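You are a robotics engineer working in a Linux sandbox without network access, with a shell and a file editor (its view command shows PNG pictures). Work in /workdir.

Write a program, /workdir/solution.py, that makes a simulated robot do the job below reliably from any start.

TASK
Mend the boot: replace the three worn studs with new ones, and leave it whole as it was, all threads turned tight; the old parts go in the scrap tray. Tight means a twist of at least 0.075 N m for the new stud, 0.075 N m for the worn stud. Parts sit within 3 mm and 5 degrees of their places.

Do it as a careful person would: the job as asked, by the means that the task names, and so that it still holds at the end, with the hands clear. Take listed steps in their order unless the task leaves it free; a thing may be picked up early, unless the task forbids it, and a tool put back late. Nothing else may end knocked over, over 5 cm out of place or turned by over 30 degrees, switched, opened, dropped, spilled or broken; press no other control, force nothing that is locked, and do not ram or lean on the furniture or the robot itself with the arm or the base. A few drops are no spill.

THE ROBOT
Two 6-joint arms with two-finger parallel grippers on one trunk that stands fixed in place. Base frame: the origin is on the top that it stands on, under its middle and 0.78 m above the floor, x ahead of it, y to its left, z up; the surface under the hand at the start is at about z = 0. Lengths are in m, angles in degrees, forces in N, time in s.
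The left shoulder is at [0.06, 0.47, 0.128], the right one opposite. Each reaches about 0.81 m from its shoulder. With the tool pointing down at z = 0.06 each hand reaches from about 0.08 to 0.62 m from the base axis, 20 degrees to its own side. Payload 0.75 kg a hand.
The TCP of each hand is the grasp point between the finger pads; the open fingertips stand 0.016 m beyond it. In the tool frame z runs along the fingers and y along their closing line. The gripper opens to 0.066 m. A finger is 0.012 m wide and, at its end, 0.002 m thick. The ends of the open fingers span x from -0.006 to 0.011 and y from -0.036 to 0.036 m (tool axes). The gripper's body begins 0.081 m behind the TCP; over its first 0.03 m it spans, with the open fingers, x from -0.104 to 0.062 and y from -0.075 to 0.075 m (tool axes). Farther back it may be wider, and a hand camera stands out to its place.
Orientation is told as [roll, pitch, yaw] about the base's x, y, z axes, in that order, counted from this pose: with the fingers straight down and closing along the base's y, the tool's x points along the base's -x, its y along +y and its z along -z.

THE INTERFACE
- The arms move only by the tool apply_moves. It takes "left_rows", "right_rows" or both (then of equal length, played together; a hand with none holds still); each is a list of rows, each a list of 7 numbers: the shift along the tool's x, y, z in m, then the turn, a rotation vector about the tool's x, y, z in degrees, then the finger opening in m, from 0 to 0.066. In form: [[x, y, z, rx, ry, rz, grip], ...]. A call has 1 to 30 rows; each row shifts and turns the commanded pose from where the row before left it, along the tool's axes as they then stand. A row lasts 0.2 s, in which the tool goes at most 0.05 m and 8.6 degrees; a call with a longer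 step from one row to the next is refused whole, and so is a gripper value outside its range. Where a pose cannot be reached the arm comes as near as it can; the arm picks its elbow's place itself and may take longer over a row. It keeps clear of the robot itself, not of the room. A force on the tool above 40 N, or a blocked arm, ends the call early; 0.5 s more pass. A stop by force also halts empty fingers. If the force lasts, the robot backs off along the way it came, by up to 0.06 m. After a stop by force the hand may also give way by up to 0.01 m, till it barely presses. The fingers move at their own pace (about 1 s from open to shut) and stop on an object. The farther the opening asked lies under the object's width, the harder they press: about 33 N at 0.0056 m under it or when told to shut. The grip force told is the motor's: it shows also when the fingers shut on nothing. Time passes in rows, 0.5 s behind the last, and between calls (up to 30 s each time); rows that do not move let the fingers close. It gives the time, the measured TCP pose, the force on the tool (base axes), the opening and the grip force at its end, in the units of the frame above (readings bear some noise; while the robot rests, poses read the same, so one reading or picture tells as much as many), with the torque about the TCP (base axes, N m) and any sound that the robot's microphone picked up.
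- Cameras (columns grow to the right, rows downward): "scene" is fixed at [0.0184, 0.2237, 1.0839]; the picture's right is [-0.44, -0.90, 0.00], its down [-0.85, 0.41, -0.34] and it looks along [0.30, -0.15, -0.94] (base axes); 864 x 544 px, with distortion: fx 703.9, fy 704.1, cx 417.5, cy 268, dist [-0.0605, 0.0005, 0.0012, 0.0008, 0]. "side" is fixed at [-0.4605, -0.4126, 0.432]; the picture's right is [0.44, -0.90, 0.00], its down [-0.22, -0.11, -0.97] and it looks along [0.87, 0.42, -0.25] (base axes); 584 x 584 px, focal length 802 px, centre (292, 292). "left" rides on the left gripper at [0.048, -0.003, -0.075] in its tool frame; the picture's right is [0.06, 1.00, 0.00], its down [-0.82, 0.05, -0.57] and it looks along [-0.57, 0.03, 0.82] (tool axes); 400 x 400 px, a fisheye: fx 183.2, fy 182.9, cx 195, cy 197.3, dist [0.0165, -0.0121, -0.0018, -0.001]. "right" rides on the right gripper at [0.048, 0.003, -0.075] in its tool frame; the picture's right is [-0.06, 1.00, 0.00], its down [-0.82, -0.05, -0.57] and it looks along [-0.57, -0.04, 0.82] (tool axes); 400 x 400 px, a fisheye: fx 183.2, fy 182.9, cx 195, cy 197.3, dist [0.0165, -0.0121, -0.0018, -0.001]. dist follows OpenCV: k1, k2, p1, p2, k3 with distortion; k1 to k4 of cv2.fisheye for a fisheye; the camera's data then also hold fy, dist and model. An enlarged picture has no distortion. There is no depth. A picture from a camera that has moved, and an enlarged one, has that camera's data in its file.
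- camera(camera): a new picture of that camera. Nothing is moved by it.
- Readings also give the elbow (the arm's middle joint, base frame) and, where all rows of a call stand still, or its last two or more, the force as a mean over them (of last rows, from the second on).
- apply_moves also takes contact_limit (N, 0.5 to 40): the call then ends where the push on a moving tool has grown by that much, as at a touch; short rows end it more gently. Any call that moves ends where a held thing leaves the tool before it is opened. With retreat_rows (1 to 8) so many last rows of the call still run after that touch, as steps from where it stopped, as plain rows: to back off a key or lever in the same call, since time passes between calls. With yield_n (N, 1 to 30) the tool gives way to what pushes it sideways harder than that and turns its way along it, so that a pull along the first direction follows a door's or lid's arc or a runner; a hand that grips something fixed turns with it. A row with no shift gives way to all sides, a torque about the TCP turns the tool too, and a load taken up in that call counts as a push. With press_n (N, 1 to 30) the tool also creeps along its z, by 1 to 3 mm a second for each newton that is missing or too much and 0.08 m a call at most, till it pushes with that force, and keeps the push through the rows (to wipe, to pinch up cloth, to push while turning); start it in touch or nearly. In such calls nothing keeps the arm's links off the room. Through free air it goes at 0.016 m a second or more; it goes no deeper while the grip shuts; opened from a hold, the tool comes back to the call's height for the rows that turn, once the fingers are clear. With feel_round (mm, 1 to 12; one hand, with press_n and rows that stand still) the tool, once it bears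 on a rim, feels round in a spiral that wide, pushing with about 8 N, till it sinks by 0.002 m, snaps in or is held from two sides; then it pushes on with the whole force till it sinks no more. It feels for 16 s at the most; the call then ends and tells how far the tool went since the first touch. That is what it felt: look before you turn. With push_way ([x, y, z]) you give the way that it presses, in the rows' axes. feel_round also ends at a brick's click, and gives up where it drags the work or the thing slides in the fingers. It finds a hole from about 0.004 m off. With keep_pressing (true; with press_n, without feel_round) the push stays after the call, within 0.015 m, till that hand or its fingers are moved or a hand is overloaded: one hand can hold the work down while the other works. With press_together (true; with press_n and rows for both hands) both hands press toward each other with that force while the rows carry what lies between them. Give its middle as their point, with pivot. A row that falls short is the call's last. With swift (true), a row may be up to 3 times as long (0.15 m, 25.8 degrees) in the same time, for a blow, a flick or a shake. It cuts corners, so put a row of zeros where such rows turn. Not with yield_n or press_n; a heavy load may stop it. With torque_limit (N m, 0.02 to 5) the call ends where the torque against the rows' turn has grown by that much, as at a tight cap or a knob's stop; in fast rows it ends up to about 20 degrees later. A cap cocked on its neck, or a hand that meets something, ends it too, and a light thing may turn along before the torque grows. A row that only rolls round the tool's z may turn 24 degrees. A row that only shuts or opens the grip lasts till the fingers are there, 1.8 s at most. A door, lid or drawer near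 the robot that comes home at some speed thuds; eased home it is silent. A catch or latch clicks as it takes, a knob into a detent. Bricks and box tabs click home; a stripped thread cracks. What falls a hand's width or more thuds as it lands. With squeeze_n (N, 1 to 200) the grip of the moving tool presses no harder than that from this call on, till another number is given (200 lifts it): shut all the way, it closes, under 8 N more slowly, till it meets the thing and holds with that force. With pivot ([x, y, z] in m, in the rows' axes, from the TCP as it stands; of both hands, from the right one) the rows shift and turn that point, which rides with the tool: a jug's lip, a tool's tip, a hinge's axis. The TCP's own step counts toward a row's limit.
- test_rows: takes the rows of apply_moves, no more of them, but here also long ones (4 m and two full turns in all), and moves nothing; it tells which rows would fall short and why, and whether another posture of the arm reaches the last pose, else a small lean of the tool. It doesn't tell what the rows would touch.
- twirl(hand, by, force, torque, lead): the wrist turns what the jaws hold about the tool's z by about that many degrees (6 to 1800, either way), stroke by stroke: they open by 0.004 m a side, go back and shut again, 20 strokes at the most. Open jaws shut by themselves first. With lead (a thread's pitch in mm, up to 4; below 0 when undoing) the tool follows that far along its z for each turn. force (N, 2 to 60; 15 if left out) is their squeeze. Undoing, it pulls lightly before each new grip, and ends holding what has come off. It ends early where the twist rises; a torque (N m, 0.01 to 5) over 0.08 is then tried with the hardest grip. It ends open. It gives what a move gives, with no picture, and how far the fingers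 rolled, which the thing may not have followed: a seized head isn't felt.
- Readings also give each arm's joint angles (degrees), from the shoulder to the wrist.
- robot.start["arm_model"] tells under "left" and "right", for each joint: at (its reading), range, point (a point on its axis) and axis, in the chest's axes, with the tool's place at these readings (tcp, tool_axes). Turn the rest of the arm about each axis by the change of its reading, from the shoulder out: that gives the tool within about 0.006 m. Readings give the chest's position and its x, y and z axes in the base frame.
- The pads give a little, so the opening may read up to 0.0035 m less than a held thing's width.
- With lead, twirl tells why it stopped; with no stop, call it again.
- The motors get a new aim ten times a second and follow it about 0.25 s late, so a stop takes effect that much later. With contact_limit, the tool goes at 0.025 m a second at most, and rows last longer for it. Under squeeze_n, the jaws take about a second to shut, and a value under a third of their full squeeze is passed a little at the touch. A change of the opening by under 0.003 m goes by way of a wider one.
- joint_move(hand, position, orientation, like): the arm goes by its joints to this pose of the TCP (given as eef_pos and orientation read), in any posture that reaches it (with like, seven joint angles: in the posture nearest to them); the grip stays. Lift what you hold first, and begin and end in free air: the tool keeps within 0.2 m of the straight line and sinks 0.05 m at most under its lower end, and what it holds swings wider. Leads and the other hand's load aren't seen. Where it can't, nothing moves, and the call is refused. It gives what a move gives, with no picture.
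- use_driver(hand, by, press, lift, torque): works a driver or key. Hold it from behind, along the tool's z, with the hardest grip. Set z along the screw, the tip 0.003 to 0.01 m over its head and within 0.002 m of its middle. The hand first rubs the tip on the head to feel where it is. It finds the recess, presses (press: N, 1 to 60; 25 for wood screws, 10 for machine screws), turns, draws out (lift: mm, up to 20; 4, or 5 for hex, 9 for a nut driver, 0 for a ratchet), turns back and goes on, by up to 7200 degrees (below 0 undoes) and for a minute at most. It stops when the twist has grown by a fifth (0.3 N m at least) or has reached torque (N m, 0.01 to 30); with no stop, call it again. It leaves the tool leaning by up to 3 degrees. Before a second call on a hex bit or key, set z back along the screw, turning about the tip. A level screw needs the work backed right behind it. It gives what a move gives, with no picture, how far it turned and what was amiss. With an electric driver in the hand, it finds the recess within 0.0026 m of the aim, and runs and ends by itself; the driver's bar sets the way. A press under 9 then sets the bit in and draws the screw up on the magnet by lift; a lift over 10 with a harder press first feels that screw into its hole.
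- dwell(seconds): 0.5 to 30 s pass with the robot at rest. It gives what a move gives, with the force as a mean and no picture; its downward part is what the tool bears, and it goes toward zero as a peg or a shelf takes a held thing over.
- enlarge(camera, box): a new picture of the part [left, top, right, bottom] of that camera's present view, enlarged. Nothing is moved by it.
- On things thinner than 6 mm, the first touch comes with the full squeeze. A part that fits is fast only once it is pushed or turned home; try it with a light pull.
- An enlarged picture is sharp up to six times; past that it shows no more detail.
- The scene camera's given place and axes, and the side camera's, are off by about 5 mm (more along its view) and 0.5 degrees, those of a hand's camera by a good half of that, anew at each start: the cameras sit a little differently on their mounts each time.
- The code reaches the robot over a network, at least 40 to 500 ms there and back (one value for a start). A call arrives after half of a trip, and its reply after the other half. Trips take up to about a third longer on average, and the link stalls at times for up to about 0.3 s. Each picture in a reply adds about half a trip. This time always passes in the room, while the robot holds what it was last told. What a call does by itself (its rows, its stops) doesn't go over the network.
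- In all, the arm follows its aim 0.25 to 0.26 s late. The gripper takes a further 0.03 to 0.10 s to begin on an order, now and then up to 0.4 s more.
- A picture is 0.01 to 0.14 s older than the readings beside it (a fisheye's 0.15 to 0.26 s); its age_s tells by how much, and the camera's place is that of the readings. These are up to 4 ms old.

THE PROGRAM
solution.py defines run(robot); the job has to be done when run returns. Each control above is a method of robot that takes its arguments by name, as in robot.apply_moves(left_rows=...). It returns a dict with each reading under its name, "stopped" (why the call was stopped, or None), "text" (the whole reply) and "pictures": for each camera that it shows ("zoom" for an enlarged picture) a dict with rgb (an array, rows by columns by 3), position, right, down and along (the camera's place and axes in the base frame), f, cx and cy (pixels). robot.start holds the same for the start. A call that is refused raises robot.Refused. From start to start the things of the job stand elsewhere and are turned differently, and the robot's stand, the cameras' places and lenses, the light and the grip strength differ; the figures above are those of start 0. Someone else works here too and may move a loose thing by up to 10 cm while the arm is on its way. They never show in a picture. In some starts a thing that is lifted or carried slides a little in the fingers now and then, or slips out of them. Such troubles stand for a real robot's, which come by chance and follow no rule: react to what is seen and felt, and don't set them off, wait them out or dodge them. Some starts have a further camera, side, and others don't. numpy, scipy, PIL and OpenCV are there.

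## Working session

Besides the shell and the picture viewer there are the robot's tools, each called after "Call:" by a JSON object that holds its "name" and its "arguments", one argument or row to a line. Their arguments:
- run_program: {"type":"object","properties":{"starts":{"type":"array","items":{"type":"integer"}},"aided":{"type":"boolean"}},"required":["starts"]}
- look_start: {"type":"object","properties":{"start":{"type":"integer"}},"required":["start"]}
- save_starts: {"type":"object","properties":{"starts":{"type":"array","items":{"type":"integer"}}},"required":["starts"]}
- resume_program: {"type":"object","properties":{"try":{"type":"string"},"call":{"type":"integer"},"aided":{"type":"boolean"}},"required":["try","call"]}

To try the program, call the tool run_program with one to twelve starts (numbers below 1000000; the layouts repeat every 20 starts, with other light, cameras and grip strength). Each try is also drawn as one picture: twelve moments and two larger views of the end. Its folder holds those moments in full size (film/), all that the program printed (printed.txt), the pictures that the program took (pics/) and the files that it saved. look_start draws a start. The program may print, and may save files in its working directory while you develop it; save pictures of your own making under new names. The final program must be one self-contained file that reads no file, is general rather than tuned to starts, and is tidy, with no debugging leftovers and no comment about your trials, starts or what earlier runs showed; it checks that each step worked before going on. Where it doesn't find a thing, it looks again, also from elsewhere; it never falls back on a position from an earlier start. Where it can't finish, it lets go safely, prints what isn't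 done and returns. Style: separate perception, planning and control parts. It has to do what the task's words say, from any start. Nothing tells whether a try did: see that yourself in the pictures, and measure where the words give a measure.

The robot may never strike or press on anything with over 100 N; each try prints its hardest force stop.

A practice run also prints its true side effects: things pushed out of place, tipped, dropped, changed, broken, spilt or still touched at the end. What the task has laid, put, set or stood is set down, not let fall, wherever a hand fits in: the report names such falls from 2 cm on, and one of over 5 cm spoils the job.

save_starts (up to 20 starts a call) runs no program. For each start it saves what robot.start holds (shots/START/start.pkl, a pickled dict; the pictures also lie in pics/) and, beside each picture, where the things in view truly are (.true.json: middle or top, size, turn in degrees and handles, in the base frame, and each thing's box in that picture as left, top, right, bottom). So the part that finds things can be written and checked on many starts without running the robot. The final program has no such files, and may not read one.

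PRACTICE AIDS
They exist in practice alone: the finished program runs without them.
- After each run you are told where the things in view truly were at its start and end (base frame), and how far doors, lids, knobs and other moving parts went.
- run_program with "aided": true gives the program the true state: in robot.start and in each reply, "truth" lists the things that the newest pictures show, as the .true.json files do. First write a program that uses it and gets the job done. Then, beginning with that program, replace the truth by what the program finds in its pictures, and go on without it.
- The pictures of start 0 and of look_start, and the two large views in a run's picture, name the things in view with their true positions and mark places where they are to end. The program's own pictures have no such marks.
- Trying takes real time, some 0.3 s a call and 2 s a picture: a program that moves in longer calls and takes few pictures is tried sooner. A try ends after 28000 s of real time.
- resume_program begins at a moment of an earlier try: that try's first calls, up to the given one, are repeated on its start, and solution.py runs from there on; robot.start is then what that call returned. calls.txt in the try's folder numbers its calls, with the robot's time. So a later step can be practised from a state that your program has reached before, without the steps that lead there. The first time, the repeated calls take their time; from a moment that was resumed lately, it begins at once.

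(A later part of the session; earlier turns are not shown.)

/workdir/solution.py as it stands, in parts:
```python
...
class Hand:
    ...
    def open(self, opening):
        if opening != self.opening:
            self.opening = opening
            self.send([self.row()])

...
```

View /workdir/runs/036_start16725/film.png

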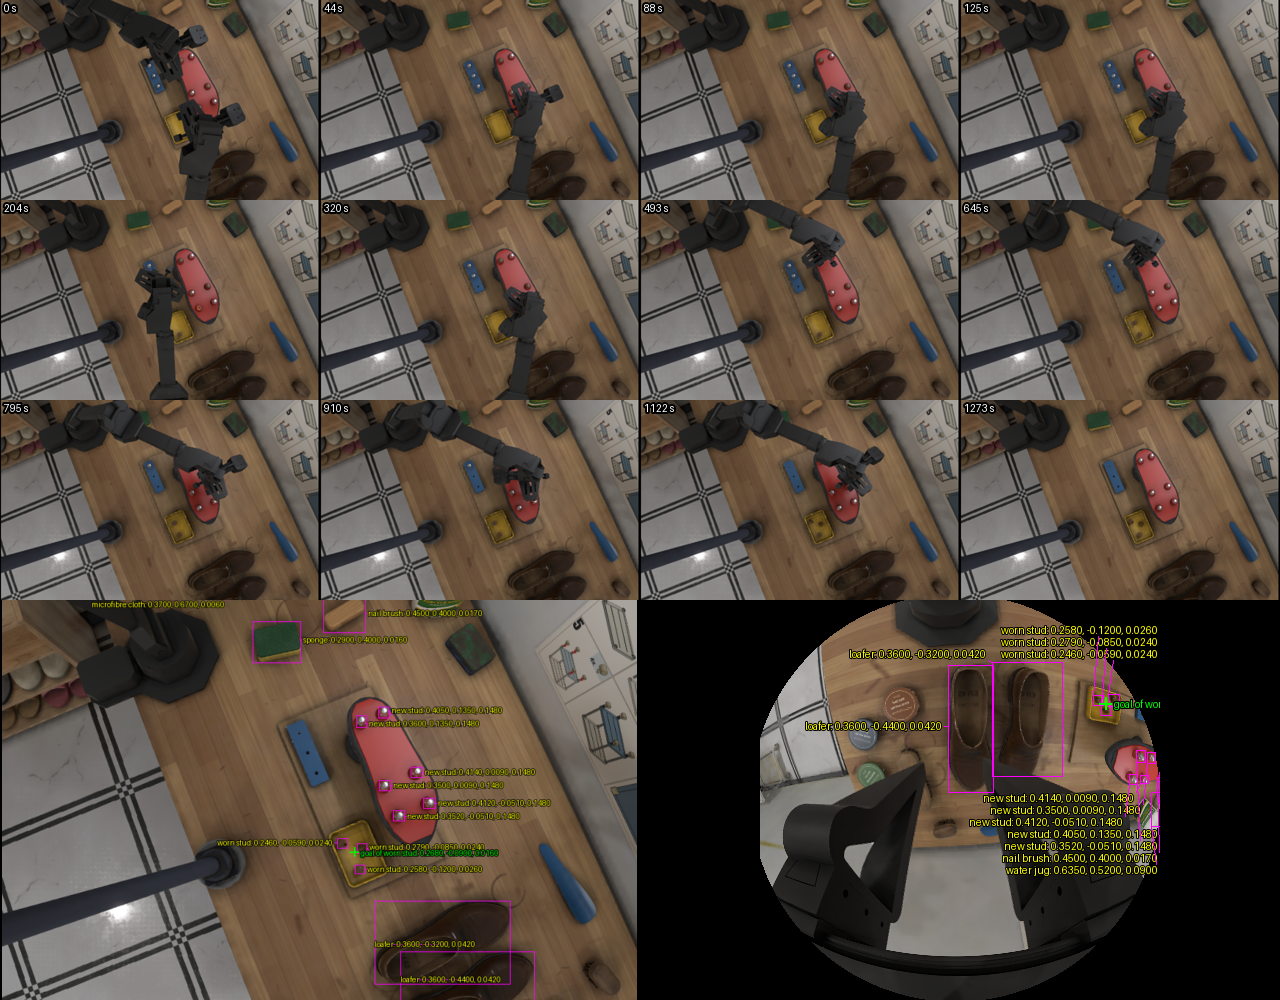

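```bash
cd /workdir && for d in runs/036_* runs/032_*; do cmp -s $d/solution.py solution.py && echo "$d same" || echo "$d DIFF"; done; python3 -c "
from PIL import Image, ImageDraw
import glob
ds=[d for d in sorted(glob.glob('runs/036_*')) if '16725' not in d]
W=Image.new('RGB',(640*2,400*4))
for i,d in enumerate(ds):
    im=Image.open(d+'/film.png').convert('RGB').crop((0,600,640,1000))
    ImageDraw.Draw(im).text((5,385),d,fill=(255,255,255))
    W.paste(im,((i%2)*640,(i//2)*400))
W.save('/tmp/ends036.png')
"
```

```text
runs/036_start14481 same
runs/036_start15603 same
runs/036_start16725 same
runs/036_start17846 same
runs/036_start18969 same
runs/036_start20092 same
runs/036_start21215 same
runs/036_start22338 same
runs/032_start10014 same
runs/032_start11136 same
runs/032_start12257 same
runs/032_start1240 same
runs/032_start13379 same
runs/032_start2362 same
runs/032_start3484 same
runs/032_start4507 same
runs/032_start5628 same
runs/032_start6750 same
runs/032_start7871 same
runs/032_start8993 same
```

View /tmp/ends036.png

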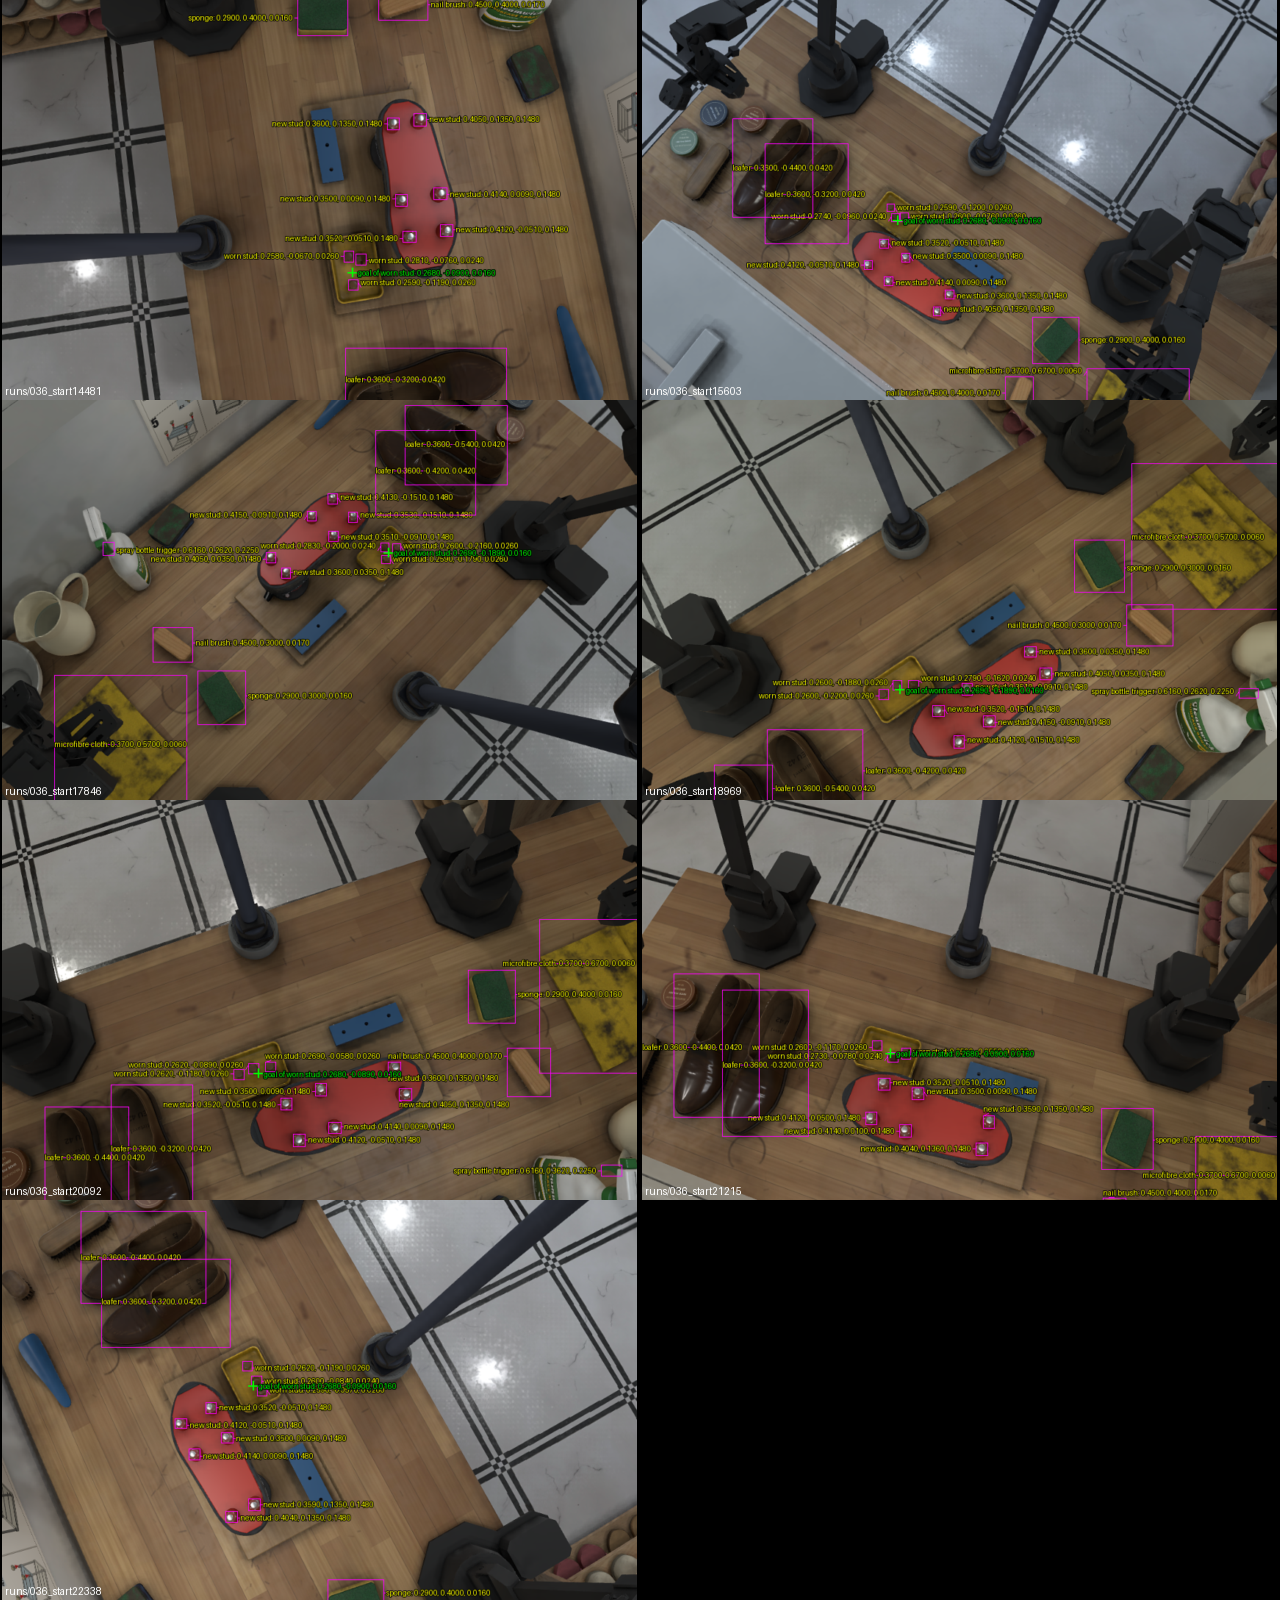

